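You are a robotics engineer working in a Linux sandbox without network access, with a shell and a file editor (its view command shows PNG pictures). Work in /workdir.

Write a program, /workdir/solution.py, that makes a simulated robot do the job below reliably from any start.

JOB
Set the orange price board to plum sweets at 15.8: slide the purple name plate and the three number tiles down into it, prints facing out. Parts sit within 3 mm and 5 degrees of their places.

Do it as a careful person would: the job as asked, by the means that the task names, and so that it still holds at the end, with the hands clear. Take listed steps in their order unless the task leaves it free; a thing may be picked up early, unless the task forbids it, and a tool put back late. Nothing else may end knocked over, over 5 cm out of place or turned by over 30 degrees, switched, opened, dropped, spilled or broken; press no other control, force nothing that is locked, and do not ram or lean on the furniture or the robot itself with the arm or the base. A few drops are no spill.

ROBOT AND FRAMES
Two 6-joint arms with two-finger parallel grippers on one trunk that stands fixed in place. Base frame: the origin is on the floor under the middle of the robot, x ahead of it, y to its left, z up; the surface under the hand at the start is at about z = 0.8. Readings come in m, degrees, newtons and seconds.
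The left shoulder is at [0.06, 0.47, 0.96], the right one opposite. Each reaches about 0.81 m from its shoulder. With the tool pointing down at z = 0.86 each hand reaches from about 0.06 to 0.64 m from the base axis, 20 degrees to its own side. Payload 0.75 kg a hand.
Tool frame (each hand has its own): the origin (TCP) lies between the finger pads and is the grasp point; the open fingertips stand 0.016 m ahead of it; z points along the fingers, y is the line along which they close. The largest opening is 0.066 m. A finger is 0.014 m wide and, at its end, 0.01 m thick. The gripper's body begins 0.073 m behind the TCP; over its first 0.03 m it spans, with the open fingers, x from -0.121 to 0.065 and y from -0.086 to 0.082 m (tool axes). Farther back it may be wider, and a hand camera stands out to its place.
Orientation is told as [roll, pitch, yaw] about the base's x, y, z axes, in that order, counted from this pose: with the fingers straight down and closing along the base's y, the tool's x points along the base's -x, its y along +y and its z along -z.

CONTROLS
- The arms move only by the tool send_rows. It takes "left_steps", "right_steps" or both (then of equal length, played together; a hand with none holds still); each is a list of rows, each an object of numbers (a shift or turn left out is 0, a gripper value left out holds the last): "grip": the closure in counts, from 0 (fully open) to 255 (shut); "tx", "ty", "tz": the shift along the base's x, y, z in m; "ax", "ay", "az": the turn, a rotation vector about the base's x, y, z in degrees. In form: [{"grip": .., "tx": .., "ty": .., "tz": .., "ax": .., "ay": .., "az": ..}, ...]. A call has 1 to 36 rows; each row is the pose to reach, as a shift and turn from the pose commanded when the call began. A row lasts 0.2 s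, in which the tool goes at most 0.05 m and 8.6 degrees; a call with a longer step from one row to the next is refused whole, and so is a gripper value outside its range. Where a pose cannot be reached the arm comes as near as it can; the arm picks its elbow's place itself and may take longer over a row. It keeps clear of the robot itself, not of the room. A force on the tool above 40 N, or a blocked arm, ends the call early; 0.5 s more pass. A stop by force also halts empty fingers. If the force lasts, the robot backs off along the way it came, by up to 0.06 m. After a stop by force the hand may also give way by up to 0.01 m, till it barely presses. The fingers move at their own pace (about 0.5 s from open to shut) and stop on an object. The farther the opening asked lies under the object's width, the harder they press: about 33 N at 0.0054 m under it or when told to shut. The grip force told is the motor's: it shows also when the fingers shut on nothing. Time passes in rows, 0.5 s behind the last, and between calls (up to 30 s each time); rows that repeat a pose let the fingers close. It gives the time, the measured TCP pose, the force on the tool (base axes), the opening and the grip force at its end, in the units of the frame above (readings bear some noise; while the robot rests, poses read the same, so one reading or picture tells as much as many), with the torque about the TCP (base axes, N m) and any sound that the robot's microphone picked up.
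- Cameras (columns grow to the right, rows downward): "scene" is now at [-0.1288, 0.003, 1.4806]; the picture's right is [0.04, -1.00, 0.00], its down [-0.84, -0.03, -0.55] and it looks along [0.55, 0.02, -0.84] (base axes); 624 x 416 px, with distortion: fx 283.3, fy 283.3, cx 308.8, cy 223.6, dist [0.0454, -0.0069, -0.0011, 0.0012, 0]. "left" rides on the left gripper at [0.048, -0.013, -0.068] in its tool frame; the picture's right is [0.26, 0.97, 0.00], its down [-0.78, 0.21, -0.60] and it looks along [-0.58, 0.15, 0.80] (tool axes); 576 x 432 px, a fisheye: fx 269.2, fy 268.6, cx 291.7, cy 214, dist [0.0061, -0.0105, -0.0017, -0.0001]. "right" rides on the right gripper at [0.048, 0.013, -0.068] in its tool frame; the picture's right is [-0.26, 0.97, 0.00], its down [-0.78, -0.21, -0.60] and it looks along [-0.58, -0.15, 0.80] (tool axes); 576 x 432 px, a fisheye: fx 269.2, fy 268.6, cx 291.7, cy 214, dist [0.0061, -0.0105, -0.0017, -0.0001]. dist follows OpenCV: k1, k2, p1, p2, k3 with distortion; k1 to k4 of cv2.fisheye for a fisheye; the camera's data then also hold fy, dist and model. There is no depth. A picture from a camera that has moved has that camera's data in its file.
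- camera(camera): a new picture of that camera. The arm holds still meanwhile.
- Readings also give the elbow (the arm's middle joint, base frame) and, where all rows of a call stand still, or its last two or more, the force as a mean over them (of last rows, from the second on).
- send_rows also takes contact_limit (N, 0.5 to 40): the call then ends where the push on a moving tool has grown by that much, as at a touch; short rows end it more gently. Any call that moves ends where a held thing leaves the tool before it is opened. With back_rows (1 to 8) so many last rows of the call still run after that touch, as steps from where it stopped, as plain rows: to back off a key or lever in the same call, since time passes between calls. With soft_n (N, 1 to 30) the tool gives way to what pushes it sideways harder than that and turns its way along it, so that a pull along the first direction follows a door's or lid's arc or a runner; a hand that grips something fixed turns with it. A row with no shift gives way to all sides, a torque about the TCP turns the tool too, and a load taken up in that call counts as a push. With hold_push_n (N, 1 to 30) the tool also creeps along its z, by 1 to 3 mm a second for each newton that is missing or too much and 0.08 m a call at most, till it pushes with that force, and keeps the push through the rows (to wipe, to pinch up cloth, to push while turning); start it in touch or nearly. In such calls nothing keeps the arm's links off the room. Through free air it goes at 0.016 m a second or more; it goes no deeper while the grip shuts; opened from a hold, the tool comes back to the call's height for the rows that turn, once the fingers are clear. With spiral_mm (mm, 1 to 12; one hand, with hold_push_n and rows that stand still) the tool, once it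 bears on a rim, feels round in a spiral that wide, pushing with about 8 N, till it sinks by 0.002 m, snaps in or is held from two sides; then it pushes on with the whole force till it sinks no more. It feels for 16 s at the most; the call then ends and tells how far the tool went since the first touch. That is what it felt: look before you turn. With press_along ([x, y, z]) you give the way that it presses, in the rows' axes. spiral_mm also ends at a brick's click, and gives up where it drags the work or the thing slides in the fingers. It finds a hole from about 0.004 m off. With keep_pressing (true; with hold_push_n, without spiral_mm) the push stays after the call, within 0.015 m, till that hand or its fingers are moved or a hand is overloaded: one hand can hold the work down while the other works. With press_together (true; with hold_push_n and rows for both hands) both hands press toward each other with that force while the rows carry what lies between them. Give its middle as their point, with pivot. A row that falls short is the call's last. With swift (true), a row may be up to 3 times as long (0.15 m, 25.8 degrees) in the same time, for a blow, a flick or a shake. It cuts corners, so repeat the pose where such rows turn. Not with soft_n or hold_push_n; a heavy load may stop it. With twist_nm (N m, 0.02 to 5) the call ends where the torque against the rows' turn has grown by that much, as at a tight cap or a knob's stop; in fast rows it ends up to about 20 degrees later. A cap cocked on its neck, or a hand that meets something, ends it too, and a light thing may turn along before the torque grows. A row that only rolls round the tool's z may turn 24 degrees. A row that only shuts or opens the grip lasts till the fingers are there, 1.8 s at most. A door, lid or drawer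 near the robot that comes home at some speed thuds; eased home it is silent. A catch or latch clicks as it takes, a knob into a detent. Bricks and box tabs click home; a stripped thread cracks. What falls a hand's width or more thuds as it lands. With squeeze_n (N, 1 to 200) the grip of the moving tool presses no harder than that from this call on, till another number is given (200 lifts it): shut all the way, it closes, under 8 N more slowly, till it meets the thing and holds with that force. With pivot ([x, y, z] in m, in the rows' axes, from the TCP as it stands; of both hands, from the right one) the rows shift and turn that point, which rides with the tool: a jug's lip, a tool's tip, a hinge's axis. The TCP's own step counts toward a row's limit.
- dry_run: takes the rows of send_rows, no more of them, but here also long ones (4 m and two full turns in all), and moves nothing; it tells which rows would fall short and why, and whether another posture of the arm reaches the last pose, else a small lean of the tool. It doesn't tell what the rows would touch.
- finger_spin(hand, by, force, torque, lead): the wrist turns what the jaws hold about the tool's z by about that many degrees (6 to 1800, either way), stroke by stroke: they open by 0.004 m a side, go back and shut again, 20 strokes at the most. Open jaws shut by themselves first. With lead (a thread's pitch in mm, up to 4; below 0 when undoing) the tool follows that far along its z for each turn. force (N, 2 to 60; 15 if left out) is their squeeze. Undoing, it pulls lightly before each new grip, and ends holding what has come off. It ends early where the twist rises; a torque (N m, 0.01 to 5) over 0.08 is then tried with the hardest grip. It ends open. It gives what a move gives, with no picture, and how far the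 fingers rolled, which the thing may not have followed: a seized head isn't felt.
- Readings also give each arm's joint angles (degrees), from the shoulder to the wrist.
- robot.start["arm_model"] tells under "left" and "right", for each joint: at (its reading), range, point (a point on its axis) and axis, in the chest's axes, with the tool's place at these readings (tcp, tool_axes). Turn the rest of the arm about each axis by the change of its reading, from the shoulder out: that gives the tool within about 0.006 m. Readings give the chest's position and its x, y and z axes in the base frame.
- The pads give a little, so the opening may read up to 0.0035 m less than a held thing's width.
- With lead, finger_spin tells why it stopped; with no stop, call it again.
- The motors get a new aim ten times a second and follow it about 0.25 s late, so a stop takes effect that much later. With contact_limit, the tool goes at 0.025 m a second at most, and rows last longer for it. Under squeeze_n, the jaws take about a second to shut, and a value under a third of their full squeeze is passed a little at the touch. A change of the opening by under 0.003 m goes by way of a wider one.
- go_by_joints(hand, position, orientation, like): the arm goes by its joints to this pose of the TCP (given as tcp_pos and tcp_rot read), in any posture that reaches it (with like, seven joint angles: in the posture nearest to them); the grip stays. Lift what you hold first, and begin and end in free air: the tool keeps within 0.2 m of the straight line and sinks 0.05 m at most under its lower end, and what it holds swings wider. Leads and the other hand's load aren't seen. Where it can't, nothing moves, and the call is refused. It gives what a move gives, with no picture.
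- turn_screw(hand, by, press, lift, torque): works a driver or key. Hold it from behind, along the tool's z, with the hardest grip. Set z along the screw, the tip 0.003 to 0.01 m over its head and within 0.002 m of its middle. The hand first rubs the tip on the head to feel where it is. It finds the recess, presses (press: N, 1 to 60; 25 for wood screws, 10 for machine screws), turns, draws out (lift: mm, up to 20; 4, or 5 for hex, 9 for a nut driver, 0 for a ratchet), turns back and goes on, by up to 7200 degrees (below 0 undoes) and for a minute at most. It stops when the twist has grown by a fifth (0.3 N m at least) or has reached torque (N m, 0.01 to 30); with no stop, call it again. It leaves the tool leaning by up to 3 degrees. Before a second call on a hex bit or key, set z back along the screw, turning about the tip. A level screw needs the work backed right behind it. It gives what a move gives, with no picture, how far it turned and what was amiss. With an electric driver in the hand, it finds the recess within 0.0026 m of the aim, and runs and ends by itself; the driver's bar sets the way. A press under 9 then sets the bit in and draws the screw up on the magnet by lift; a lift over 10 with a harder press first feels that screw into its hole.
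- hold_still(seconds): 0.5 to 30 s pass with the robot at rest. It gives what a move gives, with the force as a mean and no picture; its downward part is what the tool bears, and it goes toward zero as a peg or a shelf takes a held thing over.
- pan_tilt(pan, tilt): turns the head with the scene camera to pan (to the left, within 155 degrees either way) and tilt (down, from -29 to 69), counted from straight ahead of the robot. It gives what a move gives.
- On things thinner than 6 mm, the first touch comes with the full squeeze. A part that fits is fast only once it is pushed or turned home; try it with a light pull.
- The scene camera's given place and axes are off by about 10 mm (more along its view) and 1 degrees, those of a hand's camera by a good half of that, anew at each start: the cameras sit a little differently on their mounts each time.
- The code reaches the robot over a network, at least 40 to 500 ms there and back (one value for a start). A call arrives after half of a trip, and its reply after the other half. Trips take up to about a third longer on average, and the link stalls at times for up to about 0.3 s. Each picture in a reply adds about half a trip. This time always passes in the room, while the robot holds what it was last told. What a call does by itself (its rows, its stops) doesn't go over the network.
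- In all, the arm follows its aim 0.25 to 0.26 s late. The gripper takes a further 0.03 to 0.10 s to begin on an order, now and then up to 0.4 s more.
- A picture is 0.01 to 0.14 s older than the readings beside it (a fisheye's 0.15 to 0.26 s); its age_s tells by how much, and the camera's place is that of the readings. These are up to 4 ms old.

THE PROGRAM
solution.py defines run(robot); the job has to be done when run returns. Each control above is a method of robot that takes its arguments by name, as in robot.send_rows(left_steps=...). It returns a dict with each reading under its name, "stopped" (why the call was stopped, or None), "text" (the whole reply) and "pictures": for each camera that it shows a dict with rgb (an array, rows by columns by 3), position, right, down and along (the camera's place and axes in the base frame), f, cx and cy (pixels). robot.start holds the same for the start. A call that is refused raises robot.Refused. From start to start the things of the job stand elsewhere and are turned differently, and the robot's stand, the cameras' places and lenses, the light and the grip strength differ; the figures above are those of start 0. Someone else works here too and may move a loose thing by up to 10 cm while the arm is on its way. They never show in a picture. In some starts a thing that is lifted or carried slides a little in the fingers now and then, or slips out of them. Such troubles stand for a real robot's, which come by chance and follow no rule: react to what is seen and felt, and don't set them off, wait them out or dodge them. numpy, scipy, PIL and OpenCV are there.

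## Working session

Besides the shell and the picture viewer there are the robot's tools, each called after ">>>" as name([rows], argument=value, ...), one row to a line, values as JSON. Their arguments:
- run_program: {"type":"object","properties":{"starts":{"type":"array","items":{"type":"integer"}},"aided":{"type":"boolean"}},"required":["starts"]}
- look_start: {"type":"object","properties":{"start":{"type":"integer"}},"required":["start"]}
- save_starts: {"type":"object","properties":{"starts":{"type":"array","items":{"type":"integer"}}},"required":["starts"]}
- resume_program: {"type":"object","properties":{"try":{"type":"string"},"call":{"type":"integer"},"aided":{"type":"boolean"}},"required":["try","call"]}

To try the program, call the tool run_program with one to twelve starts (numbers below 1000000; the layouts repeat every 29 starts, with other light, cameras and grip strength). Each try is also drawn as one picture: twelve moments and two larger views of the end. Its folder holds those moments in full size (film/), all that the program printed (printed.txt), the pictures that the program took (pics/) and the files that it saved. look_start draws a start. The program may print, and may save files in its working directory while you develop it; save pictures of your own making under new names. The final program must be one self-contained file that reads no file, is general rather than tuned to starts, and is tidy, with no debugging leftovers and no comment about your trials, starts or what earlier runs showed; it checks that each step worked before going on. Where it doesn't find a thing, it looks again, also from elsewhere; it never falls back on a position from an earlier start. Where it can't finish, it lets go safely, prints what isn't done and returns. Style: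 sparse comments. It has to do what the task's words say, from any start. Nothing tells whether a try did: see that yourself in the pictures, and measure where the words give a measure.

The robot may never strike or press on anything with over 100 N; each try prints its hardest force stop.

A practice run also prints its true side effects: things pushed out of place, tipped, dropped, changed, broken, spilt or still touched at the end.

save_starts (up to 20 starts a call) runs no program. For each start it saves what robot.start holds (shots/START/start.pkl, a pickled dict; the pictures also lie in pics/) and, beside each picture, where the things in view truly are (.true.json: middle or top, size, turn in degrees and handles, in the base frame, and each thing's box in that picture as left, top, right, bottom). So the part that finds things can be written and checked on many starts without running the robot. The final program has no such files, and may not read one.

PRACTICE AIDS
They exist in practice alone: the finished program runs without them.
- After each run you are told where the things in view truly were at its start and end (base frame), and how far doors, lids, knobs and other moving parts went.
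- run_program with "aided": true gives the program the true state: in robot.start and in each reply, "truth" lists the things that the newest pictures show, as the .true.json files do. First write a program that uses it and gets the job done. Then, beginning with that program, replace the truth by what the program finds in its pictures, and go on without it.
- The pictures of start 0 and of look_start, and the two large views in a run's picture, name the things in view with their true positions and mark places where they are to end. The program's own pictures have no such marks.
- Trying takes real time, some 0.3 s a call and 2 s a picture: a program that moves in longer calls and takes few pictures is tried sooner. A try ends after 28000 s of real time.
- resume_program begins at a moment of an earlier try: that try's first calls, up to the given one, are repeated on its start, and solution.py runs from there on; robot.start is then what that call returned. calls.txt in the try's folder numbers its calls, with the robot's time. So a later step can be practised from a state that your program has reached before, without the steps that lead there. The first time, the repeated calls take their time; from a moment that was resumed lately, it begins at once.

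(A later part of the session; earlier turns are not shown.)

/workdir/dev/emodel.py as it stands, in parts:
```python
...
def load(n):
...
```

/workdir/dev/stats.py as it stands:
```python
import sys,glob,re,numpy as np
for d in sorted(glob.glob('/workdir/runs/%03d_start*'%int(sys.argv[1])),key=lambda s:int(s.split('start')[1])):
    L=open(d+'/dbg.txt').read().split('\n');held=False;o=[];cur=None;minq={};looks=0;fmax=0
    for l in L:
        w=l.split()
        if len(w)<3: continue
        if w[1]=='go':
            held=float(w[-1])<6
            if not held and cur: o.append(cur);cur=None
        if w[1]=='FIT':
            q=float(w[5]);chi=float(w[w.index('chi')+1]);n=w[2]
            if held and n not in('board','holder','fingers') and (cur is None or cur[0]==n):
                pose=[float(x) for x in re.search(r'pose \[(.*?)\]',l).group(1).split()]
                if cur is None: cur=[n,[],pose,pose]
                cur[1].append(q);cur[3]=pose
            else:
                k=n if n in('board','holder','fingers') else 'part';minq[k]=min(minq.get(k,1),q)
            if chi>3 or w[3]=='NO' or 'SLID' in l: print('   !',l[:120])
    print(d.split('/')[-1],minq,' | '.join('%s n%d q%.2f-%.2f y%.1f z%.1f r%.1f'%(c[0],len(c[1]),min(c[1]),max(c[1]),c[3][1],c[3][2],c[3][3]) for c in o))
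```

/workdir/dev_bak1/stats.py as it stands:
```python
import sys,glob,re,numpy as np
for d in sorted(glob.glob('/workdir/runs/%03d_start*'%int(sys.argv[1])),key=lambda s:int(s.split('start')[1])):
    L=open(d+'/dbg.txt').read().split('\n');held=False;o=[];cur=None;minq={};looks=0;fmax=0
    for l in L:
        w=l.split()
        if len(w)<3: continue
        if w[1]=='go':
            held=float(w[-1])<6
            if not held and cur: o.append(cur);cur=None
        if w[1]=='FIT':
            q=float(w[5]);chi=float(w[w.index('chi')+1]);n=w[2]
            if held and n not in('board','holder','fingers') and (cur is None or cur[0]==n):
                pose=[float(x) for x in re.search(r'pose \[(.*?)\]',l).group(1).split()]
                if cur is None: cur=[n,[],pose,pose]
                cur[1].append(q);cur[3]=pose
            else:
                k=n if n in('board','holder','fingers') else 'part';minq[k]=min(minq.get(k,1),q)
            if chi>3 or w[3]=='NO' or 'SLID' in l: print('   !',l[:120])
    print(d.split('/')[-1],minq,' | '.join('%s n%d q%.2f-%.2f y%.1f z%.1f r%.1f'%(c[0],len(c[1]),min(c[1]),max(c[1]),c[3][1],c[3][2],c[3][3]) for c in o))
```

>>> run_program(starts=[23,24,25,27,28,29,30])

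```text
start 23: the program ran to its end; ended at 302 s after 159 calls; force stops 0; side effects: none; picture: runs/021_start23/film.png
truly, at the start (base frame, m): purple name plate middle [0.281, 0.153, 0.845], turned -92.0 degrees; number one tile middle [0.289, 0.226, 0.845], turned -92.0 degrees; number five tile middle [0.28, 0.022, 0.845], turned -92.0 degrees; number eight tile middle [0.294, 0.342, 0.845], turned -92.0 degrees; number two tile middle [0.282, 0.08, 0.845], turned -92.0 degrees; green sweet middle [0.508, -0.059, 0.851], turned -124.0 degrees; green sweet middle [0.498, -0.095, 0.853], turned -168.0 degrees; green sweet middle [0.5, -0.037, 0.825], turned -1.0 degrees; green sweet middle [0.521, 0.014, 0.839], turned 54.0 degrees; green sweet middle [0.522, -0.004, 0.837], turned 171.0 degrees; tile holder middle [0.287, 0.226, 0.808], turned -92.0 degrees; green sweet middle [0.544, -0.046, 0.866], turned -4.0 degrees; green name plate middle [0.293, 0.415, 0.845], turned -92.0 degrees; green sweet middle [0.52, -0.009, 0.818], turned 98.0 degrees; green sweet middle [0.508, -0.116, 0.838], turned -167.0 degrees; green sweet middle [0.543, -0.059, 0.854], turned -121.0 degrees
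truly, at the end (base frame, m): purple name plate middle [0.395, 0.374, 0.854], turned -90.0 degrees; number one tile middle [0.395, 0.312, 0.854], turned -90.0 degrees; number five tile middle [0.395, 0.265, 0.854], turned -90.0 degrees; number eight tile middle [0.395, 0.21, 0.854], turned -90.0 degrees; number three tile middle [0.292, 0.284, 0.845], turned -93.0 degrees; green name plate middle [0.29, 0.415, 0.845], turned -93.0 degrees; price board middle [0.395, 0.3, 0.833], turned -90.0 degrees; tile holder middle [0.285, 0.226, 0.808], turned -93.0 degrees; number two tile middle [0.282, 0.08, 0.845], turned -93.0 degrees; green tub lid middle [0.53, 0.13, 0.864], turned -90.0 degrees; tub with the green lid middle [0.53, 0.13, 0.833], turned -90.0 degrees; sweet scoop middle [0.6, 0.265, 0.821], turned 2.0 degrees; tongs middle [0.626, 0.389, 0.815], turned 0.0 degrees; green sweet middle [0.521, 0.014, 0.839], turned 54.0 degrees; green sweet middle [0.549, 0.028, 0.829], turned 179.0 degrees; green sweet middle [0.522, -0.004, 0.837], turned 171.0 degrees
truly, parts that move: top drawer slides from 0 (shut) to 695 (open) mm: 0 at the start, 0 to 0 on the way, 0 at the end; spray bottle trigger turns from 0 (shut) to 20 (open) degrees: -0 at the start, -0 to -0 on the way, -0 at the end

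start 24: the program ran to its end; ended at 309 s after 154 calls; force stops 0; side effects: none; picture: runs/021_start24/film.png
truly, at the start (base frame, m): purple name plate middle [0.258, 0.146, 0.845], turned -89.0 degrees; number one tile middle [0.261, 0.219, 0.845], turned -89.0 degrees; number five tile middle [0.264, 0.015, 0.845], turned -89.0 degrees; number eight tile middle [0.26, 0.335, 0.845], turned -89.0 degrees; number two tile middle [0.263, 0.073, 0.845], turned -89.0 degrees; green name plate middle [0.254, 0.408, 0.845], turned -89.0 degrees; number three tile middle [0.26, 0.277, 0.845], turned -89.0 degrees; tile holder middle [0.259, 0.219, 0.808], turned -89.0 degrees; green tub lid middle [0.53, 0.08, 0.864], turned -90.0 degrees; green sweet middle [0.521, -0.036, 0.839], turned 54.0 degrees; price board middle [0.395, 0.25, 0.833], turned -90.0 degrees; green sweet middle [0.508, -0.109, 0.851], turned -124.0 degrees; green sweet middle [0.5, -0.087, 0.825], turned -1.0 degrees; green sweet middle [0.522, -0.054, 0.837], turned 171.0 degrees; green sweet middle [0.498, -0.145, 0.853], turned -168.0 degrees; green sweet middle [0.52, -0.058, 0.818], turned 98.0 degrees
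truly, at the end (base frame, m): purple name plate middle [0.395, 0.324, 0.854], turned -90.0 degrees; number one tile middle [0.395, 0.262, 0.854], turned -90.0 degrees; number five tile middle [0.395, 0.215, 0.854], turned -90.0 degrees; number eight tile middle [0.395, 0.161, 0.854], turned -90.0 degrees; number three tile middle [0.258, 0.277, 0.845], turned -90.0 degrees; price board middle [0.395, 0.25, 0.833], turned -90.0 degrees; tile holder middle [0.255, 0.219, 0.808], turned -90.0 degrees; green name plate middle [0.249, 0.408, 0.845], turned -90.0 degrees; number two tile middle [0.26, 0.073, 0.845], turned -90.0 degrees; green tub lid middle [0.53, 0.08, 0.864], turned -90.0 degrees; tub with the green lid middle [0.53, 0.08, 0.833], turned -90.0 degrees; sweet scoop middle [0.6, 0.215, 0.821], turned 2.0 degrees; tongs middle [0.626, 0.34, 0.815], turned 0.0 degrees; green sweet middle [0.521, -0.036, 0.839], turned 54.0 degrees; green sweet middle [0.497, -0.259, 0.842], turned -11.0 degrees; green sweet middle [0.496, -0.3, 0.817], turned -1.0 degrees
truly, parts that move: top drawer slides from 0 (shut) to 695 (open) mm: 0 at the start, 0 to 0 on the way, 0 at the end; spray bottle trigger turns from 0 (shut) to 20 (open) degrees: -0 at the start, -0 to -0 on the way, -0 at the end

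start 25: the program ran to its end; ended at 361 s after 169 calls; force stops 0; side effects: none; picture: runs/021_start25/film.png
truly, at the start (base frame, m): purple name plate middle [0.316, 0.155, 0.845], turned -89.0 degrees; number one tile middle [0.319, 0.228, 0.845], turned -89.0 degrees; number five tile middle [0.323, 0.024, 0.845], turned -89.0 degrees; number eight tile middle [0.316, 0.344, 0.845], turned -89.0 degrees; number two tile middle [0.322, 0.082, 0.845], turned -89.0 degrees; green name plate middle [0.31, 0.417, 0.845], turned -89.0 degrees; number three tile middle [0.317, 0.286, 0.845], turned -89.0 degrees; tile holder middle [0.316, 0.228, 0.808], turned -89.0 degrees; green tub lid middle [0.58, 0.08, 0.864], turned -90.0 degrees; green sweet middle [0.571, -0.036, 0.839], turned 54.0 degrees; green sweet middle [0.55, -0.087, 0.825], turned -1.0 degrees; green sweet middle [0.558, -0.109, 0.851], turned -124.0 degrees; green sweet middle [0.572, -0.054, 0.837], turned 171.0 degrees; green sweet middle [0.548, -0.145, 0.853], turned -168.0 degrees; price board middle [0.445, 0.25, 0.833], turned -90.0 degrees; green sweet middle [0.57, -0.058, 0.818], turned 98.0 degrees
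truly, at the end (base frame, m): purple name plate middle [0.445, 0.325, 0.854], turned -90.0 degrees; number one tile middle [0.445, 0.263, 0.854], turned -90.0 degrees; number five tile middle [0.445, 0.215, 0.854], turned -90.0 degrees; number eight tile middle [0.445, 0.16, 0.854], turned -90.0 degrees; number three tile middle [0.317, 0.286, 0.845], turned -88.0 degrees; price board middle [0.445, 0.25, 0.833], turned -90.0 degrees; tile holder middle [0.316, 0.228, 0.808], turned -88.0 degrees; number two tile middle [0.324, 0.082, 0.845], turned -88.0 degrees; green name plate middle [0.307, 0.417, 0.845], turned -88.0 degrees; green tub lid middle [0.58, 0.08, 0.864], turned -90.0 degrees; tub with the green lid middle [0.58, 0.08, 0.833], turned -90.0 degrees; sweet scoop middle [0.65, 0.215, 0.821], turned 2.0 degrees; tongs middle [0.676, 0.34, 0.815], turned 0.0 degrees; green sweet middle [0.571, -0.036, 0.839], turned 54.0 degrees; top drawer middle [0.59, 0.298, 0.688], slid to 0.0 (shut 0.0, open 0.695); green sweet middle [0.599, -0.022, 0.829], turned 179.0 degrees
truly, parts that move: top drawer slides from 0 (shut) to 695 (open) mm: 0 at the start, 0 to 0 on the way, 0 at the end; spray bottle trigger turns from 0 (shut) to 20 (open) degrees: -0 at the start, -0 to -0 on the way, -0 at the end; second drawer slides from 0 (shut) to 695 (open) mm: 0 at the start, 0 to 0 on the way, 0 at the end

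start 27: the program ran to its end; ended at 355 s after 189 calls; force stops 0; side effects: none; picture: runs/021_start27/film.png
truly, at the start (base frame, m): purple name plate middle [0.323, 0.116, 0.845], turned -93.0 degrees; number one tile middle [0.331, 0.188, 0.845], turned -93.0 degrees; number five tile middle [0.321, -0.015, 0.845], turned -93.0 degrees; number eight tile middle [0.337, 0.304, 0.845], turned -93.0 degrees; number two tile middle [0.324, 0.043, 0.845], turned -93.0 degrees; green name plate middle [0.336, 0.377, 0.845], turned -93.0 degrees; number three tile middle [0.334, 0.246, 0.845], turned -93.0 degrees; tile holder middle [0.329, 0.189, 0.808], turned -93.0 degrees; price board middle [0.445, 0.25, 0.833], turned -90.0 degrees; green sweet middle [0.571, -0.036, 0.839], turned 54.0 degrees; green tub lid middle [0.58, 0.08, 0.864], turned -90.0 degrees; green sweet middle [0.55, -0.087, 0.825], turned -1.0 degrees; green sweet middle [0.558, -0.109, 0.851], turned -124.0 degrees; green sweet middle [0.572, -0.054, 0.837], turned 171.0 degrees; green sweet middle [0.548, -0.145, 0.853], turned -168.0 degrees; green sweet middle [0.57, -0.059, 0.818], turned 98.0 degrees
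truly, at the end (base frame, m): purple name plate middle [0.445, 0.324, 0.854], turned -90.0 degrees; number one tile middle [0.445, 0.262, 0.854], turned -90.0 degrees; number five tile middle [0.445, 0.215, 0.854], turned -90.0 degrees; number eight tile middle [0.445, 0.16, 0.854], turned -90.0 degrees; number three tile middle [0.331, 0.247, 0.845], turned -93.0 degrees; price board middle [0.445, 0.25, 0.833], turned -90.0 degrees; green name plate middle [0.331, 0.378, 0.845], turned -93.0 degrees; tile holder middle [0.324, 0.189, 0.808], turned -93.0 degrees; number two tile middle [0.311, 0.044, 0.845], turned -93.0 degrees; green tub lid middle [0.58, 0.08, 0.864], turned -90.0 degrees; tub with the green lid middle [0.58, 0.08, 0.833], turned -90.0 degrees; sweet scoop middle [0.65, 0.215, 0.821], turned 2.0 degrees; tongs middle [0.676, 0.339, 0.815], turned 0.0 degrees; green sweet middle [0.571, -0.036, 0.839], turned 54.0 degrees; top drawer middle [0.59, 0.298, 0.688], slid to 0.0 (shut 0.0, open 0.695); green sweet middle [0.599, -0.022, 0.829], turned 179.0 degrees
truly, parts that move: top drawer slides from 0 (shut) to 695 (open) mm: 0 at the start, 0 to 0 on the way, 0 at the end; spray bottle trigger turns from 0 (shut) to 20 (open) degrees: -0 at the start, -0 to -0 on the way, -0 at the end; second drawer slides from 0 (shut) to 695 (open) mm: 0 at the start, 0 to 0 on the way, 0 at the end

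start 28: the program ran to its end; ended at 327 s after 173 calls; force stops 0; side effects: none; picture: runs/021_start28/film.png
truly, at the start (base frame, m): purple name plate middle [0.43, 0.13, 0.845], turned -94.0 degrees; number one tile middle [0.44, 0.203, 0.845], turned -94.0 degrees; number five tile middle [0.425, -0.001, 0.845], turned -94.0 degrees; number eight tile middle [0.448, 0.318, 0.845], turned -94.0 degrees; green name plate middle [0.449, 0.391, 0.845], turned -94.0 degrees; number two tile middle [0.429, 0.057, 0.845], turned -94.0 degrees; number three tile middle [0.444, 0.26, 0.845], turned -94.0 degrees; price board middle [0.545, 0.25, 0.833], turned -90.0 degrees; tile holder middle [0.438, 0.203, 0.808], turned -94.0 degrees; green sweet middle [0.658, -0.109, 0.851], turned -124.0 degrees; green sweet middle [0.65, -0.087, 0.825], turned -1.0 degrees; green sweet middle [0.648, -0.145, 0.853], turned -168.0 degrees; green sweet middle [0.671, -0.036, 0.839], turned 54.0 degrees; green sweet middle [0.672, -0.054, 0.837], turned 171.0 degrees; green tub lid middle [0.68, 0.08, 0.864], turned -90.0 degrees; green sweet middle [0.67, -0.059, 0.818], turned 98.0 degrees
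truly, at the end (base frame, m): purple name plate middle [0.545, 0.324, 0.854], turned -90.0 degrees; number one tile middle [0.545, 0.262, 0.854], turned -91.0 degrees; number five tile middle [0.545, 0.216, 0.854], turned -90.0 degrees; number eight tile middle [0.442, 0.321, 0.845], turned -94.0 degrees; number three tile middle [0.432, 0.261, 0.845], turned -94.0 degrees; green name plate middle [0.446, 0.392, 0.845], turned -94.0 degrees; tile holder middle [0.432, 0.203, 0.808], turned -94.0 degrees; price board middle [0.545, 0.25, 0.833], turned -90.0 degrees; number two tile middle [0.417, 0.058, 0.845], turned -94.0 degrees; green tub lid middle [0.68, 0.08, 0.864], turned -90.0 degrees; sweet scoop middle [0.75, 0.215, 0.821], turned 2.0 degrees; tongs middle [0.776, 0.339, 0.815], turned 0.0 degrees; tub with the green lid middle [0.68, 0.08, 0.833], turned -90.0 degrees; top drawer middle [0.69, 0.298, 0.688], slid to 0.0 (shut 0.0, open 0.695)
truly, parts that move: spray bottle trigger turns from 0 (shut) to 20 (open) degrees: -0 at the start, -0 to -0 on the way, -0 at the end; top drawer slides from 0 (shut) to 695 (open) mm: 0 at the start, 0 to 0 on the way, 0 at the end; second drawer slides from 0 (shut) to 695 (open) mm: 0 at the start, 0 to 0 on the way, 0 at the end
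Not done: a place is out of reach. Parts not known to sit in the board: 8.

start 29: the program ran to its end; ended at 318 s after 161 calls; force stops 0; side effects: none; picture: runs/021_start29/film.png
truly, at the start (base frame, m): purple name plate middle [0.346, 0.123, 0.845], turned -91.0 degrees; number one tile middle [0.351, 0.196, 0.845], turned -91.0 degrees; number five tile middle [0.349, -0.008, 0.845], turned -91.0 degrees; number eight tile middle [0.352, 0.312, 0.845], turned -91.0 degrees; green name plate middle [0.348, 0.385, 0.845], turned -91.0 degrees; number three tile middle [0.351, 0.254, 0.845], turned -91.0 degrees; tile holder middle [0.349, 0.196, 0.808], turned -91.0 degrees; price board middle [0.445, 0.25, 0.833], turned -90.0 degrees; green sweet middle [0.546, -0.3, 0.817], turned -1.0 degrees; green sweet middle [0.574, -0.3, 0.83], turned 168.0 degrees; green sweet middle [0.593, -0.303, 0.844], turned 0.0 degrees; green sweet middle [0.547, -0.259, 0.842], turned -11.0 degrees; number two tile middle [0.35, 0.05, 0.845], turned -91.0 degrees; green sweet middle [0.599, -0.247, 0.865], turned 102.0 degrees; green sweet middle [0.605, -0.26, 0.856], turned -175.0 degrees; green sweet middle [0.551, -0.216, 0.857], turned -176.0 degrees
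truly, at the end (base frame, m): purple name plate middle [0.445, 0.324, 0.854], turned -90.0 degrees; number one tile middle [0.445, 0.262, 0.854], turned -90.0 degrees; number five tile middle [0.445, 0.215, 0.854], turned -90.0 degrees; number eight tile middle [0.445, 0.16, 0.854], turned -90.0 degrees; number three tile middle [0.351, 0.254, 0.845], turned -91.0 degrees; price board middle [0.445, 0.25, 0.833], turned -90.0 degrees; tile holder middle [0.348, 0.196, 0.808], turned -91.0 degrees; green name plate middle [0.348, 0.385, 0.845], turned -91.0 degrees; number two tile middle [0.349, 0.05, 0.845], turned -91.0 degrees; green tub lid middle [0.58, 0.08, 0.864], turned -90.0 degrees; tub with the green lid middle [0.58, 0.08, 0.833], turned -90.0 degrees; sweet scoop middle [0.65, 0.215, 0.821], turned 2.0 degrees; tongs middle [0.676, 0.34, 0.815], turned 0.0 degrees; green sweet middle [0.571, -0.036, 0.839], turned 54.0 degrees; top drawer middle [0.59, 0.298, 0.688], slid to 0.0 (shut 0.0, open 0.695); green sweet middle [0.599, -0.022, 0.829], turned 179.0 degrees
truly, parts that move: top drawer slides from 0 (shut) to 695 (open) mm: 0 at the start, 0 to 0 on the way, 0 at the end; spray bottle trigger turns from 0 (shut) to 20 (open) degrees: -0 at the start, -0 to -0 on the way, -0 at the end; second drawer slides from 0 (shut) to 695 (open) mm: 0 at the start, 0 to 0 on the way, 0 at the end

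start 30: the program ran to its end; ended at 392 s after 174 calls; force stops 0; side effects: none; picture: runs/021_start30/film.png
truly, at the start (base frame, m): purple name plate middle [0.326, 0.181, 0.845], turned -94.0 degrees; number one tile middle [0.336, 0.253, 0.845], turned -94.0 degrees; number five tile middle [0.32, 0.05, 0.845], turned -94.0 degrees; number eight tile middle [0.345, 0.369, 0.845], turned -94.0 degrees; number three tile middle [0.34, 0.311, 0.845], turned -94.0 degrees; number two tile middle [0.325, 0.108, 0.845], turned -94.0 degrees; green name plate middle [0.346, 0.442, 0.845], turned -94.0 degrees; tile holder middle [0.334, 0.253, 0.808], turned -94.0 degrees; price board middle [0.445, 0.25, 0.833], turned -90.0 degrees; green sweet middle [0.558, -0.109, 0.851], turned -124.0 degrees; green sweet middle [0.55, -0.087, 0.825], turned -1.0 degrees; green sweet middle [0.571, -0.036, 0.839], turned 54.0 degrees; green sweet middle [0.548, -0.145, 0.853], turned -168.0 degrees; green tub lid middle [0.58, 0.08, 0.864], turned -90.0 degrees; green sweet middle [0.572, -0.054, 0.837], turned 171.0 degrees; green sweet middle [0.57, -0.059, 0.818], turned 98.0 degrees
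truly, at the end (base frame, m): purple name plate middle [0.445, 0.324, 0.854], turned -90.0 degrees; number one tile middle [0.445, 0.262, 0.854], turned -90.0 degrees; number five tile middle [0.445, 0.215, 0.854], turned -90.0 degrees; number eight tile middle [0.445, 0.16, 0.854], turned -91.0 degrees; number three tile middle [0.338, 0.311, 0.845], turned -95.0 degrees; price board middle [0.445, 0.25, 0.833], turned -90.0 degrees; tile holder middle [0.329, 0.254, 0.808], turned -95.0 degrees; number two tile middle [0.321, 0.108, 0.845], turned -95.0 degrees; green name plate middle [0.341, 0.442, 0.845], turned -95.0 degrees; green tub lid middle [0.58, 0.08, 0.864], turned -90.0 degrees; tub with the green lid middle [0.58, 0.08, 0.833], turned -90.0 degrees; sweet scoop middle [0.65, 0.215, 0.821], turned 2.0 degrees; tongs middle [0.676, 0.339, 0.815], turned 0.0 degrees; green sweet middle [0.571, -0.036, 0.839], turned 54.0 degrees; green sweet middle [0.599, -0.022, 0.829], turned 179.0 degrees; top drawer middle [0.59, 0.298, 0.688], slid to 0.0 (shut 0.0, open 0.695)
truly, parts that move: top drawer slides from 0 (shut) to 695 (open) mm: 0 at the start, 0 to 0 on the way, 0 at the end; spray bottle trigger turns from 0 (shut) to 20 (open) degrees: -0 at the start, -0 to -0 on the way, -0 at the end; second drawer slides from 0 (shut) to 695 (open) mm: 0 at the start, 0 to 0 on the way, 0 at the end
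Looking again: the hand was stopped: stopped in row 3 (left hand): the arm was blocked (upper arm on something outside); the commanded pose is now the measured one
```

```bash
cd /workdir; python3 dev/stats.py 20; python3 dev/stats.py 21; echo; tail -32 runs/021_start28/dbg.txt | cut -c1-200; echo; grep -n -B8 -A6 "Looking" runs/021_start30/dbg.txt | cut -c1-200
```

```text
020_start22 {'fingers': 0.98, 'board': 0.86, 'holder': 0.82, 'part': 0.81} purple n3 q0.88-0.90 y0.7 z75.9 r-7.3 | 1 n5 q0.83-0.86 y1.7 z75.6 r-7.6 | 5 n3 q0.86-0.88 y3.3 z74.5 r-7.8 | 8 n3 q0.78-0.82 y2.3 z75.3 r-7.5
   ! 101 FIT 5 ok q 0.84 SLID0.72 n 93 v [0.1 -0.3 -2.5 -0.2 -0.0 -0.1] chi 0.6 sd [0.2 0.6 1.2 0.5 0.2 0.3] pose [0.6 1.7 77
021_start23 {'fingers': 0.99, 'board': 0.93, 'holder': 0.97, 'part': 0.8} purple n3 q0.89-0.91 y1.1 z76.6 r-6.8 | 1 n5 q0.83-0.84 y2.1 z76.5 r-7.6 | 5 n3 q0.84-0.86 y1.8 z77.9 r-7.0 | 8 n3 q0.89-0.92 y2.6 z75.4 r-7.3
021_start24 {'fingers': 1, 'board': 0.9, 'holder': 0.87, 'part': 0.66} purple n3 q0.85-0.88 y1.8 z73.5 r-7.4 | 1 n3 q0.85-0.86 y1.9 z75.0 r-7.6 | 5 n3 q0.82-0.90 y3.2 z73.8 r-7.6 | 8 n3 q0.75-0.81 y0.9 z75.2 r-7.7
   ! 5 FIT fingers ok q 1.00 - n 152 v [9.0 -7.2 2.4 -0.1 1.3 0.1] chi 3.5 sd [0.1 0.1 0.2 0.3 0.3 0.2] pose [-4.8 -10.2 79.2
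021_start25 {'fingers': 0.99, 'board': 0.88, 'holder': 0.99, 'part': 0.62} purple n3 q0.77-0.84 y1.1 z75.0 r-7.5 | 1 n3 q0.78-0.87 y4.3 z73.6 r-7.5 | 5 n3 q0.78-0.82 y3.0 z75.6 r-7.8 | 8 n7 q0.75-0.81 y2.6 z75.1 r-7.8
   ! 103 FIT 5 ok q 0.66 SLID0.00 n 59 v [0.1 -1.8 -0.3 0.2 -10.5 0.0] chi 2.2 sd [0.3 1.0 1.1 0.8 0.3 0.3] pose [0.1 -207.0 
021_start27 {'fingers': 1, 'board': 0.95, 'holder': 0.94, 'part': 0.66} purple n7 q0.69-0.77 y1.7 z72.2 r-7.2 | 1 n5 q0.82-0.88 y2.5 z74.4 r-7.3 | 5 n5 q0.79-0.81 y-1.7 z78.7 r-7.8 | 8 n5 q0.68-0.81 y1.6 z75.1 r-7.5
   ! 5 FIT fingers ok q 0.99 - n 153 v [4.8 8.0 -1.1 -1.0 1.2 -0.1] chi 3.3 sd [0.1 0.1 0.3 0.3 0.3 0.2] pose [8.9 -2.0 81.3 
   ! 13 FIT holder ok q 1.00 - n 174 v [-2.3 0.0 -1.8 0.0 -0.4 0.0] chi 3.2 sd [0.2 1.2 0.6 0.3 0.5 0.1] pose [436.7 199.5 80
   ! 47 FIT 1 ok q 0.95 SLID0.80 n 57 v [0.1 0.4 -0.5 -0.1 2.4 0.2] chi 0.9 sd [0.3 0.6 0.9 0.3 0.3 0.3] pose [0.1 -0.1 5.0 -
   ! 90 FIT 5 ok q 0.96 SLID0.17 n 49 v [0.2 0.7 -0.3 -0.2 -9.4 -0.1] chi 2.0 sd [0.3 1.2 0.9 0.7 0.2 0.4] pose [0.1 -204.7 5
   ! 132 FIT 8 ok q 0.92 - n 60 v [-0.1 -0.9 0.3 0.1 2.1 0.1] chi 3.4 sd [0.3 0.5 0.7 0.3 0.3 0.3] pose [0.0 116.3 4.9 -0.0 4
021_start28 {'fingers': 0.99, 'board': 0.87, 'holder': 0.82, 'part': 0.72} purple n3 q0.63-0.63 y2.2 z71.9 r-7.7 | 1 n5 q0.82-0.83 y1.2 z77.2 r-8.1 | 5 n5 q0.86-0.90 y2.4 z72.8 r-13.9 | 8 n6 q0.80-0.85 y1.2 z75.8 r-7.8
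021_start29 {'fingers': 0.97, 'board': 0.83, 'holder': 0.99, 'part': 0.68} purple n3 q0.74-0.80 y0.9 z72.7 r-7.2 | 1 n5 q0.77-0.84 y0.5 z76.6 r-8.1 | 5 n3 q0.83-0.91 y2.5 z74.8 r-8.0 | 8 n3 q0.65-0.75 y1.2 z74.5 r-7.6
021_start30 {'fingers': 0.99, 'board': 0.79, 'holder': 0.94, 'part': 0.71} purple n5 q0.81-0.91 y1.9 z72.7 r-7.4 | 1 n5 q0.84-0.89 y2.2 z75.5 r-7.8 | 5 n3 q0.77-0.88 y2.4 z75.1 r-7.6 | 8 n3 q0.74-0.76 y1.8 z75.0 r-7.3

145 FIT 8 ok q 0.80 (0.80) n 88 v [-0.0 0.1 -0.1 0.0 0.0 -0.0] chi 0.6 sd [0.2 0.4 0.9 0.3 0.2 0.3] pose [0.4 1.2 75.6 -7.8 -0.7 -0.2] 
145 FIT holder ok q 0.82 - n 112 v [5.5 0.5 1.5 0.1 -0.4 -0.1] chi 0.8 sd [0.5 8.5 2.9 1.3 1.1 0.2] pose [426.8 199.3 800.0 0.0 -0.0 -5.6] E [0.8 -0.3 -0.1 -0.4 -0.3 1.4][0.2 4.7 -3.7 1.7 -1.5 0.8]
146 go [438.6 316.3 985.6] miss [-1.1 0.3 -1.0 0.2 0.1 -0.2] F [-6.3 1.4 -3.0] w 2.9
147 go [438.6 316.3 917.6] miss [0.9 0.8 0.2 0.1 -0.1 0.1] F [0.3 -0.6 2.4] w 2.9
148 FIT 8 ok q 0.84 (0.84) n 88 v [-0.0 -0.1 -0.1 -0.0 0.0 -0.1] chi 0.4 sd [0.1 0.4 0.9 0.3 0.2 0.3] pose [0.4 1.3 75.7 -7.8 -0.7 -0.2] 
148 FIT holder ok q 1.00 - n 100 v [-0.2 0.1 0.9 0.1 -0.2 0.1] chi 0.7 sd [0.4 7.7 2.3 0.9 0.8 0.1] pose [426.7 199.4 800.0 0.0 -0.0 -5.5] E [0.8 -0.3 -0.2 -0.4 -0.3 1.4][-0.2 4.1 -4.7 1.5 -1.4 0.8]
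149 go [438.4 316.5 903.7] miss [-1.4 0.0 -0.6 0.0 0.3 -0.1] F [-0.7 0.7 1.6] w 2.9
150 FIT 8 ok q 0.85 (0.85) n 84 v [-0.1 0.1 -0.0 0.0 0.0 -0.0] chi 0.6 sd [0.1 0.4 0.9 0.3 0.2 0.3] pose [0.4 1.2 75.7 -7.8 -0.7 -0.2] 
150 FIT holder ok q 1.00 - n 79 v [-0.1 -0.2 0.2 -0.1 -0.1 -0.0] chi 0.2 sd [0.3 7.6 2.0 0.8 0.7 0.1] pose [426.6 199.4 800.0 0.0 -0.0 -5.5] E [0.8 -0.3 -0.2 -0.4 -0.2 1.4][-0.3 4.0 -4.8 1.4 -1.5 0.8]
151 go [438.4 316.4 899.7] miss [0.9 -0.3 0.5 -0.0 -0.2 0.2] F [0.8 -0.3 2.0] w 2.9
152 go [438.4 316.4 896.7] miss [1.1 -0.4 0.6 -0.0 -0.3 0.3] F [1.4 -1.3 1.8] w 2.9
153 go [438.4 316.4 894.2] miss [-0.9 -1.0 -0.7 -0.2 0.1 -0.0] F [-1.7 0.3 1.4] w 2.9
154 go [438.4 316.4 917.7] miss [-1.0 0.2 2.0 -0.1 -0.2 0.1] F [0.6 -0.1 -3.5] w 2.9
155 FIT 8 ok q 0.84 (0.85) n 86 v [-0.0 0.0 -0.0 0.0 0.0 0.0] chi 0.3 sd [0.1 0.4 0.9 0.3 0.2 0.2] pose [0.4 1.2 75.7 -7.8 -0.7 -0.2] 
155 FIT holder ok q 1.00 - n 79 v [0.0 -0.2 0.2 -0.0 -0.0 -0.0] chi 0.2 sd [0.3 7.7 1.9 0.8 0.6 0.1] pose [426.5 199.4 800.0 0.0 -0.0 -5.5] E [0.8 -0.3 -0.2 -0.4 -0.2 1.4][-0.3 4.1 -4.9 1.4 -1.5 0.9]
156 go [438.2 316.4 903.8] miss [-0.4 -1.2 -0.0 -0.2 -0.0 -0.5] F [0.8 -0.3 3.9] w 2.9
157 FIT 8 ok q 0.80 (0.84) n 86 v [-0.0 -0.0 -0.1 0.0 0.0 -0.0] chi 0.2 sd [0.1 0.3 0.9 0.3 0.2 0.2] pose [0.4 1.2 75.8 -7.8 -0.8 -0.2] 
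157 FIT holder ok q 1.00 - n 79 v [0.0 -0.0 -0.0 0.0 -0.0 0.0] chi 0.2 sd [0.3 7.6 1.8 0.8 0.6 0.1] pose [426.5 199.4 800.0 0.0 -0.0 -5.5] E [0.8 -0.3 -0.2 -0.4 -0.2 1.4][-0.4 4.1 -4.9 1.4 -1.5 0.8]
158 go [438.2 316.5 899.8] miss [0.3 0.4 0.5 0.1 0.0 0.1] F [0.8 -0.4 2.0] w 2.9
159 go [438.2 316.5 896.8] miss [0.8 -0.1 0.9 -0.0 -0.0 0.3] F [0.1 0.6 3.1] w 2.9
160 go [438.2 316.5 894.3] miss [0.3 0.1 0.2 -0.0 -0.0 0.3] F [0.4 -0.3 2.2] w 2.9
161 go [438.2 316.5 890.8] miss [0.5 -0.0 0.2 -0.0 -0.0 -0.1] F [0.0 0.8 1.6] w 2.9
162 go [438.2 316.5 887.8] miss [0.3 -0.0 -0.7 -0.0 -0.0 -0.1] F [0.5 -1.5 2.0] w 2.9
163 go [438.2 316.5 883.8] miss [-0.9 0.3 -1.1 0.0 0.2 -0.2] F [-1.0 0.4 0.2] w 2.9
164 go [438.2 316.5 880.8] miss [-0.5 -0.2 -0.6 -0.1 -0.0 0.1] F [0.2 0.2 2.4] w 2.9
165 go [438.2 316.5 877.8] miss [-0.2 -0.3 2.0 -0.1 -0.0 0.1] F [-4.0 0.7 5.3] w 2.9
166 go [438.2 316.5 874.8] miss [0.1 -0.3 4.9 -0.1 -0.1 0.1] F [-2.2 1.2 11.2] w 2.9
168 go [437.5 316.5 914.9] miss [-1.3 0.8 1.1 0.1 0.2 -0.1] F [0.6 -0.4 -3.8] w 24.9
170 go [408.7 319.5 947.9] miss [0.4 0.4 2.5 -0.0 -0.1 0.1] F [6.6 -1.8 -0.4] w 65.7
171 FIT holder ok q 0.99 - n 155 v [-1.2 -3.6 -0.6 -0.0 0.5 0.2] chi 1.7 sd [0.2 4.4 0.9 0.3 0.5 0.1] pose [426.4 197.9 800.0 0.0 -0.0 -5.5] E [0.8 -0.2 -0.2 -0.4 -0.3 1.4][-1.9 4.6 -4.1 1.8 -1.6 0.6]
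171 FIT 8 ok q 0.96 - n 52 v [0.4 2.6 0.8 -0.2 1.5 0.1] chi 2.2 sd [0.4 0.5 1.3 0.4 0.4 0.3] pose [0.3 116.5 5.8 -0.0 1.0 0.1] 
173 go [408.7 320.1 985.0] miss [-0.6 0.6 0.6 0.1 -0.0 -0.3] F [0.0 0.2 -2.9] w 65.7

1-4 go [362.1 252.2 1020.0] miss [-1.8 1.6 -9.4 0.7 0.9 0.1] F [-2.3 3.7 -1.4] w 66.2
2-5 FIT fingers ok q 1.00 - n 129 v [-0.8 4.9 9.9 -0.6 0.7 -0.3] chi 2.5 sd [0.1 0.1 0.3 0.3 0.3 0.2] pose [4.5 -5.4 92.9 31.1 25.0 -72.3] 
3-5 FIT board ok q 0.83 - n 256 v [-0.6 0.3 -0.8 -1.7 1.0 -1.2] chi 1.3 sd [0.6 0.6 1.2 0.8 0.5 0.5] pose [440.7 243.7 800.0 -0.0 0.0 4.2] E [0.5 0.1 -0.0 -1.6 0.4 0.0][-0.1 0.3 0.1 0.3 0.1 0.0]
4-0 READ {}
5-5 FIT board ok q 0.84 - n 254 v [0.2 -0.0 -0.1 -0.3 0.1 -0.2] chi 0.7 sd [0.5 0.4 0.9 0.6 0.4 0.4] pose [442.6 248.1 800.0 -0.0 0.0 4.4] E [0.1 0.1 0.0 -1.7 0.5 -0.1][-0.1 0.4 0.3 0.4 0.1 -0.0]
6-7 go [242.1 252.2 1020.0] miss [-1.1 2.2 -0.1 0.3 0.3 0.1] F [3.1 -3.2 0.9] w 66.2
7-8 FIT fingers ok q 1.00 - n 120 v [-0.0 -0.0 0.0 -0.1 0.1 -0.1] chi 0.5 sd [0.1 0.1 0.2 0.2 0.2 0.2] pose [4.5 -5.4 92.9 31.0 25.2 -72.4] 
8-10 go [239.0 304.8 1050.0] miss [-2.9 -13.8 -14.5 1.2 1.8 -0.7] F [-0.5 -0.1 -2.5] w 66.2
9:Looking again: the hand was stopped: stopped in row 3 (left hand): the arm was blocked (upper arm on something outside); the commanded pose is now the measured one
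10-11 go [382.6 243.9 1020.0] miss [2.5 -7.1 7.4 -1.2 -1.2 -0.3] F [-4.1 1.5 -1.7] w 66.2
11-12 FIT fingers ok q 0.99 - n 129 v [-0.0 -0.0 0.1 -0.1 0.0 -0.0] chi 0.3 sd [0.1 0.1 0.2 0.2 0.2 0.1] pose [4.4 -5.4 93.0 31.0 25.3 -72.4] 
12-12 FIT board ok q 0.89 - n 252 v [-3.3 0.5 -1.6 -0.8 0.2 -0.6] chi 1.1 sd [0.5 0.5 1.1 0.7 0.4 0.4] pose [443.5 251.7 800.0 -0.0 -0.0 3.4] E [0.1 0.1 -0.0 -1.9 0.8 -0.1][0.3 0.9 1.3 1.0 0.2 -0.1]
13-0 READ {}
14-12 FIT board ok q 0.89 - n 251 v [0.1 0.0 -0.1 -0.4 0.0 -0.2] chi 0.6 sd [0.3 0.3 0.8 0.5 0.3 0.3] pose [443.4 253.4 800.0 -0.0 -0.0 3.2] E [0.1 0.1 -0.1 -2.0 0.9 -0.1][0.3 1.0 1.3 1.3 0.3 -0.2]
15-14 go [242.1 252.2 1020.0] miss [2.2 0.4 4.6 -0.2 -0.4 0.5] F [3.5 -2.7 1.5] w 66.2
```

```bash
cd /workdir; cat > /tmp/el.py <<'E'
import pickle,glob,numpy as np
np.set_printoptions(precision=3,suppress=True,linewidth=200)
for d in sorted(glob.glob('/workdir/runs/01[469]_start*')+glob.glob('/workdir/runs/02*_start*')):
    log=pickle.load(open(d+'/log.pkl','rb'))
    E=[(r['left_elbow'],i,r['left_joint angles'],r['left_tcp_pos']) for i,(n,k,r) in enumerate(log) if 'left_elbow' in r]
    e=min(E,key=lambda e:e[0][0]); q=np.array([e[2] for e in E])
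    print(d[-12:],e[1],np.array(e[0]),np.array(e[2]).round(0),np.array(e[3]),'| elbow min',q[:,3].min(),'sh',q[:,1].min())
log=pickle.load(open('/workdir/runs/021_start30/log.pkl','rb'))
for i in range(0,12):
    n,k,r=log[i]
    if 'left_elbow' in r: print(i,n,np.array(r['left_elbow']),r['left_joint angles'],r['left_tcp_pos'],r['left_tcp_rot'],r.get('stopped'))
print(log[10][2]['text'])
print(log[0][2]['arm_model']['left'])
E
python3 /tmp/el.py; grep -B12 -A3 -n "Not done" runs/021_start28/dbg.txt | cut -c1-160
```

```text
/014_start10 0 [0.082 0.461 1.262] [26. -7.  0. 95.  0. 93. 26.] [0.345 0.33  1.077] | elbow min 30.7 sh -7.2
/014_start11 4 [0.011 0.488 1.262] [ 21. -21.   0. 121.  -6.  67.  23.] [0.337 0.381 1.017] | elbow min 72.9 sh -23.1
/014_start12 116 [0.016 0.499 1.263] [ 32. -21.   0. 125.   7.  73. -57.] [0.262 0.319 0.991] | elbow min 57.8 sh -21.2
/014_start13 1 [0.102 0.451 1.262] [23. -2.  0. 86.  0. 97. 23.] [0.374 0.337 1.093] | elbow min 26.1 sh -2.4
s/014_start6 0 [0.013 0.476 1.265] [ 10. -20.   0.  94.   0. 106.  10.] [0.297 0.428 1.142] | elbow min 66.9 sh -19.7
s/014_start7 123 [0.093 0.449 1.261] [ 31.  -4.   0. 108.  11.  72. -55.] [0.337 0.261 0.995] | elbow min 22.4 sh -3.7
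s/014_start8 131 [0.032 0.477 1.266] [ 17. -16.   0. 122.   8.  75. -73.] [0.301 0.368 0.988] | elbow min 69.7 sh -21.5
s/014_start9 117 [0.044 0.478 1.263] [ 29. -14.   0. 119.   6.  71. -59.] [0.302 0.312 0.991] | elbow min 51.0 sh -14.3
/016_start11 4 [0.01  0.49  1.263] [ 22. -21.   0. 121.  -6.  67.  24.] [0.337 0.382 1.017] | elbow min 72.5 sh -22.9
/016_start13 1 [0.102 0.451 1.262] [23. -2.  0. 86.  0. 97. 23.] [0.374 0.337 1.093] | elbow min 27.8 sh -2.4
/016_start14 7 [0.062 0.468 1.264] [ 64. -10.   0. 112. -18.  73.  72.] [0.254 0.208 1.019] | elbow min 52.9 sh -10.5
/016_start15 0 [0.093 0.432 1.261] [ 49.  -2.   0.  79.   0. 104.  49.] [0.283 0.213 1.127] | elbow min 31.3 sh -1.6
/016_start16 0 [0.015 0.482 1.263] [ 16. -20.   0.  95.  -0. 106.  16.] [0.289 0.406 1.14 ] | elbow min 55.4 sh -20.4
/016_start17 112 [0.033 0.483 1.267] [ 27. -17.   0. 121.   8.  72. -65.] [0.29  0.322 0.992] | elbow min 61.0 sh -16.9
/016_start18 0 [0.07  0.468 1.268] [-1. -9.  0. 98.  0. 92. -1.] [0.367 0.474 1.071] | elbow min 34.3 sh -9.2
/016_start19 111 [0.063 0.473 1.267] [ 34. -11.   0. 115.   6.  71. -49.] [0.306 0.283 0.992] | elbow min 36.9 sh -10.6
/019_start14 126 [0.047 0.478 1.266] [ 27. -14.   0. 118.   3.  72. -62.] [0.312 0.327 0.992] | elbow min 53.4 sh -14.1
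019_start200 7 [0.091 0.416 1.261] [ 59.   0.   0. 100. -14.  71.  59.] [0.301 0.161 1.019] | elbow min 31.7 sh -3.1
019_start239 0 [0.057 0.47  1.262] [ 28. -12.   0.  91.   0. 102.  28.] [0.314 0.332 1.123] | elbow min 18.0 sh -11.6
/020_start22 123 [0.015 0.494 1.262] [ 26. -20.   0. 124.   9.  73. -64.] [0.276 0.331 0.993] | elbow min 66.3 sh -20.4
/021_start23 0 [0.012 0.482 1.261] [ 12. -21.   0.  94.   0. 108.  12.] [0.289 0.421 1.149] | elbow min 70.2 sh -20.7
/021_start24 116 [-0.002  0.5    1.259] [ 27. -24.   0. 127.   9.  74. -64.] [0.255 0.336 0.994] | elbow min 71.4 sh -24.5
/021_start25 0 [0.004 0.471 1.26 ] [ -0. -21.   0. 115.   0.  87.  -0.] [0.303 0.471 1.04 ] | elbow min 63.6 sh -21.1
/021_start27 0 [0.051 0.47  1.265] [ 24. -13.   0. 106.   0.  87.  24.] [0.322 0.351 1.047] | elbow min 47.6 sh -12.7
/021_start28 7 [0.098 0.432 1.259] [ 43.  -1.   0. 100.  -8.  70.  39.] [0.364 0.223 1.019] | elbow min 23.1 sh -0.8
/021_start29 0 [0.058 0.474 1.265] [ 30. -12.   0. 105.   0.  88.  30.] [0.311 0.325 1.051] | elbow min 43.3 sh -12.3
/021_start30 10 [0.013 0.545 1.252] [ 56. -28.   0. 123. -13.  74.  54.] [0.235 0.286 1.035] | elbow min 68.6 sh -27.8
0 start [0.047 0.481 1.265] [28.4, -14.2, 0.0, 108.6, 0.0, 86.7, 28.2] [0.306, 0.3369, 1.043] [0.5, 0.9, -0.2] None
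1 go_by_joints [0.047 0.481 1.265] [28.4, -14.2, 0.0, 108.6, 0.0, 86.7, 28.2] [0.3059, 0.337, 1.0429] [0.5, 0.9, -0.1] None
2 go_by_joints [0.047 0.475 1.265] [28.4, -14.1, 0.0, 107.8, 0.0, 88.5, 28.2] [0.303, 0.3387, 1.0466] [1.1, 1.9, -0.1] None
4 send_rows [0.083 0.443 1.262] [40.5, -3.9, 0.0, 105.2, -9.6, 68.1, 39.3] [0.3615, 0.2528, 1.0109] [0.7, -14.0, -4.1] None
7 send_rows [0.034 0.511 1.261] [58.0, -20.1, 0.0, 119.4, -10.5, 71.7, 57.1] [0.238, 0.2504, 1.0193] [-1.7, -13.5, -3.2] None
10 send_rows [0.013 0.545 1.252] [56.4, -27.8, 0.0, 122.9, -13.2, 73.8, 54.3] [0.2351, 0.2857, 1.0354] [-1.0, -17.0, -4.4] stopped in row 3 (left hand): the arm was blocked (upper arm on something outside); the commanded pose is now the measured one
11 send_rows [0.104 0.433 1.262] [40.4, -0.8, 0.0, 98.7, -8.7, 69.0, 47.2] [0.3818, 0.2337, 1.0267] [-3.6, -15.2, 5.1] None
clock: 21.9
left_tcp_pos: [0.2351, 0.2857, 1.0354]
left_tcp_rot: [-1.0, -17.0, -4.4]
left_ft_force: [-0.5, -0.1, -2.5]
left_ft_torque: [0.11, 0.01, -0.04]
left_grip_width: 0.0662
left_finger_force: 0.1
left_joint angles: [56.4, -27.8, 0.0, 122.9, -13.2, 73.8, 54.3]
left_elbow: [0.0127, 0.5449, 1.2521]
right_tcp_pos: [0.2502, -0.4192, 1.096]
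right_tcp_rot: [-0.3, 0.8, 0.0]
right_ft_force: [0.9, -0.5, 1.6]
right_ft_torque: [0.0, 0.1, -0.05]
right_grip_width: 0.0661
right_finger_force: 0.1
right_joint angles: [15.0, -29.6, 0.0, 110.9, 0.0, 99.7, 14.9]
right_elbow: [-0.0349, -0.4936, 1.2516]
left joints allow a turn about the tool's z of: [230.0, -120.0]
the left upper arm leant on something, up to 32 N
chest position: [-0.0001, -0.0002, 0.9598]
chest axes: [[1.0, 0.0001, 0.0], [-0.0001, 1.0, 0.0003], [0.0, -0.0003, 1.0]]
head pan, tilt: [0.2, 62.3]
hardest press of base, trunk or arm so far: 32 N
stops so far: 1
stopped in row 3 (left hand): the arm was blocked (upper arm on something outside); the commanded pose is now the measured one
{'at': [28.43, -14.24, 0.0, 108.59, -0.03, 86.7, 28.24], 'range': [[-175.0, 175.0], [-104.0, 70.0], [0.0, 0.0], [2.0, 178.0], [-175.0, 175.0], [-105.0, 126.0], [-175.0, 175.0]], 'point': [[0.06, 0.47, -0.048], [0.06, 0.47, 0.0], [0.06, 0.47, 0.0], [0.0459, 0.4776, 0.3054], [0.2212, 0.3827, 0.2903], [0.3089, 0.3353, 0.2827], [0.3073, 0.3362, 0.1779]], 'axis': [[0.0, 0.0, -1.0], [0.476, 0.8794, 0.0], [0.0, 0.0, 0.0], [0.476, 0.8794, 0.0], [-0.8769, 0.4747, 0.0759], [0.4761, 0.8794, 0.0006], [0.0159, -0.0093, 0.9998]], 'slides': [False, False, False, False, False, False, False], 'tcp': [0.3058, 0.3371, 0.083], 'tool_axes': [[-0.9999, 0.0024, 0.0151], [0.0026, 1.0, 0.0092], [-0.0151, 0.0093, -0.9998]]}
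155-132 FIT 8 ok q 0.92 - n 60 v [-0.1 -0.9 0.3 0.1 2.1 0.1] chi 3.4 sd [0.3 0.5 0.7 0.3 0.3 0.3] pose [0.0 116.3 4.9 -0.0 4.6 0.1] 
156-133 go [445.8 316.2 887.9] miss [-1.9 -0.4 -1.3 -0.1 -0.2 -0.3] F [0.2 -0.5 1.7] w 66.1
157-134 FIT holder ok q 1.00 - n 150 v [-0.5 -0.0 0.1 -0.0 -0.1 0.1] chi 1.1 sd [0.2 1.2 0.5 0.2 0.4 0.1] pose [433.7 198.5 800.0 -0.0 -0.0 -5.8] E [0.7 -0.3 -0
158-134 FIT 8 ok q 0.86 (0.88) n 96 v [0.2 0.0 -0.4 -0.0 -0.0 0.1] chi 1.0 sd [0.3 0.4 0.5 0.2 0.2 0.2] pose [0.1 116.4 4.9 0.0 4.8 0.2] 
159-135 go [445.5 316.4 883.8] miss [-0.3 2.3 -1.4 -0.0 0.2 0.3] F [-3.6 0.6 0.3] w 66.1
160-136 go [445.5 316.4 879.8] miss [-1.2 0.8 -0.3 0.2 0.3 -0.1] F [-1.4 1.2 1.6] w 66.1
161-138 go [445.1 316.0 900.4] miss [0.6 -0.1 2.5 0.0 0.2 0.4] F [0.0 -0.1 -4.2] w 2.9
162-139 go [445.8 315.9 985.0] miss [-0.4 0.6 0.7 0.0 -0.0 0.1] F [1.1 -0.1 -4.2] w 2.9
163-140 go [517.3 156.3 984.7] miss [-0.7 0.2 -1.8 0.1 0.4 0.1] F [-11.7 7.4 -3.4] w 2.9
164-141 FIT 8 ok q 0.83 (0.83) n 87 v [-1.3 1.0 -0.8 -0.3 0.7 0.2] chi 1.5 sd [0.2 0.5 0.9 0.4 0.2 0.4] pose [0.4 1.3 75.5 -7.7 -0.6 -0.2] 
165-141 FIT board ok q 0.99 - n 137 v [3.3 2.5 -2.2 0.3 -0.5 -0.1] chi 1.5 sd [0.4 0.5 1.1 0.5 0.2 0.2] pose [544.5 243.2 800.0 0.0 0.0 -1.3] E [0.7 -0.3 -0.2 -
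166-141 go [543.0 154.2 985.5] miss [-29.0 -0.1 0.3 -0.4 1.6 0.4] F [-11.7 7.4 -3.4] w 2.9
167:Not done: a place is out of reach. Parts not known to sit in the board: 8.
168-142 go [373.8 204.2 1020.0] miss [-1.4 0.9 4.1 -0.3 -0.3 -0.0] F [4.0 -1.9 -0.2] w 2.9
169-143 FIT holder ok q 0.93 - n 139 v [9.9 2.7 0.4 0.2 -0.3 -1.2] chi 0.8 sd [0.4 3.6 1.2 1.1 1.3 0.4] pose [425.3 201.0 800.0 0.0 0.0 -5.1] E [0.8 -0.3 -0.1 -
170-0 READ {'green': 186, '2': -147, '3': 54}
```

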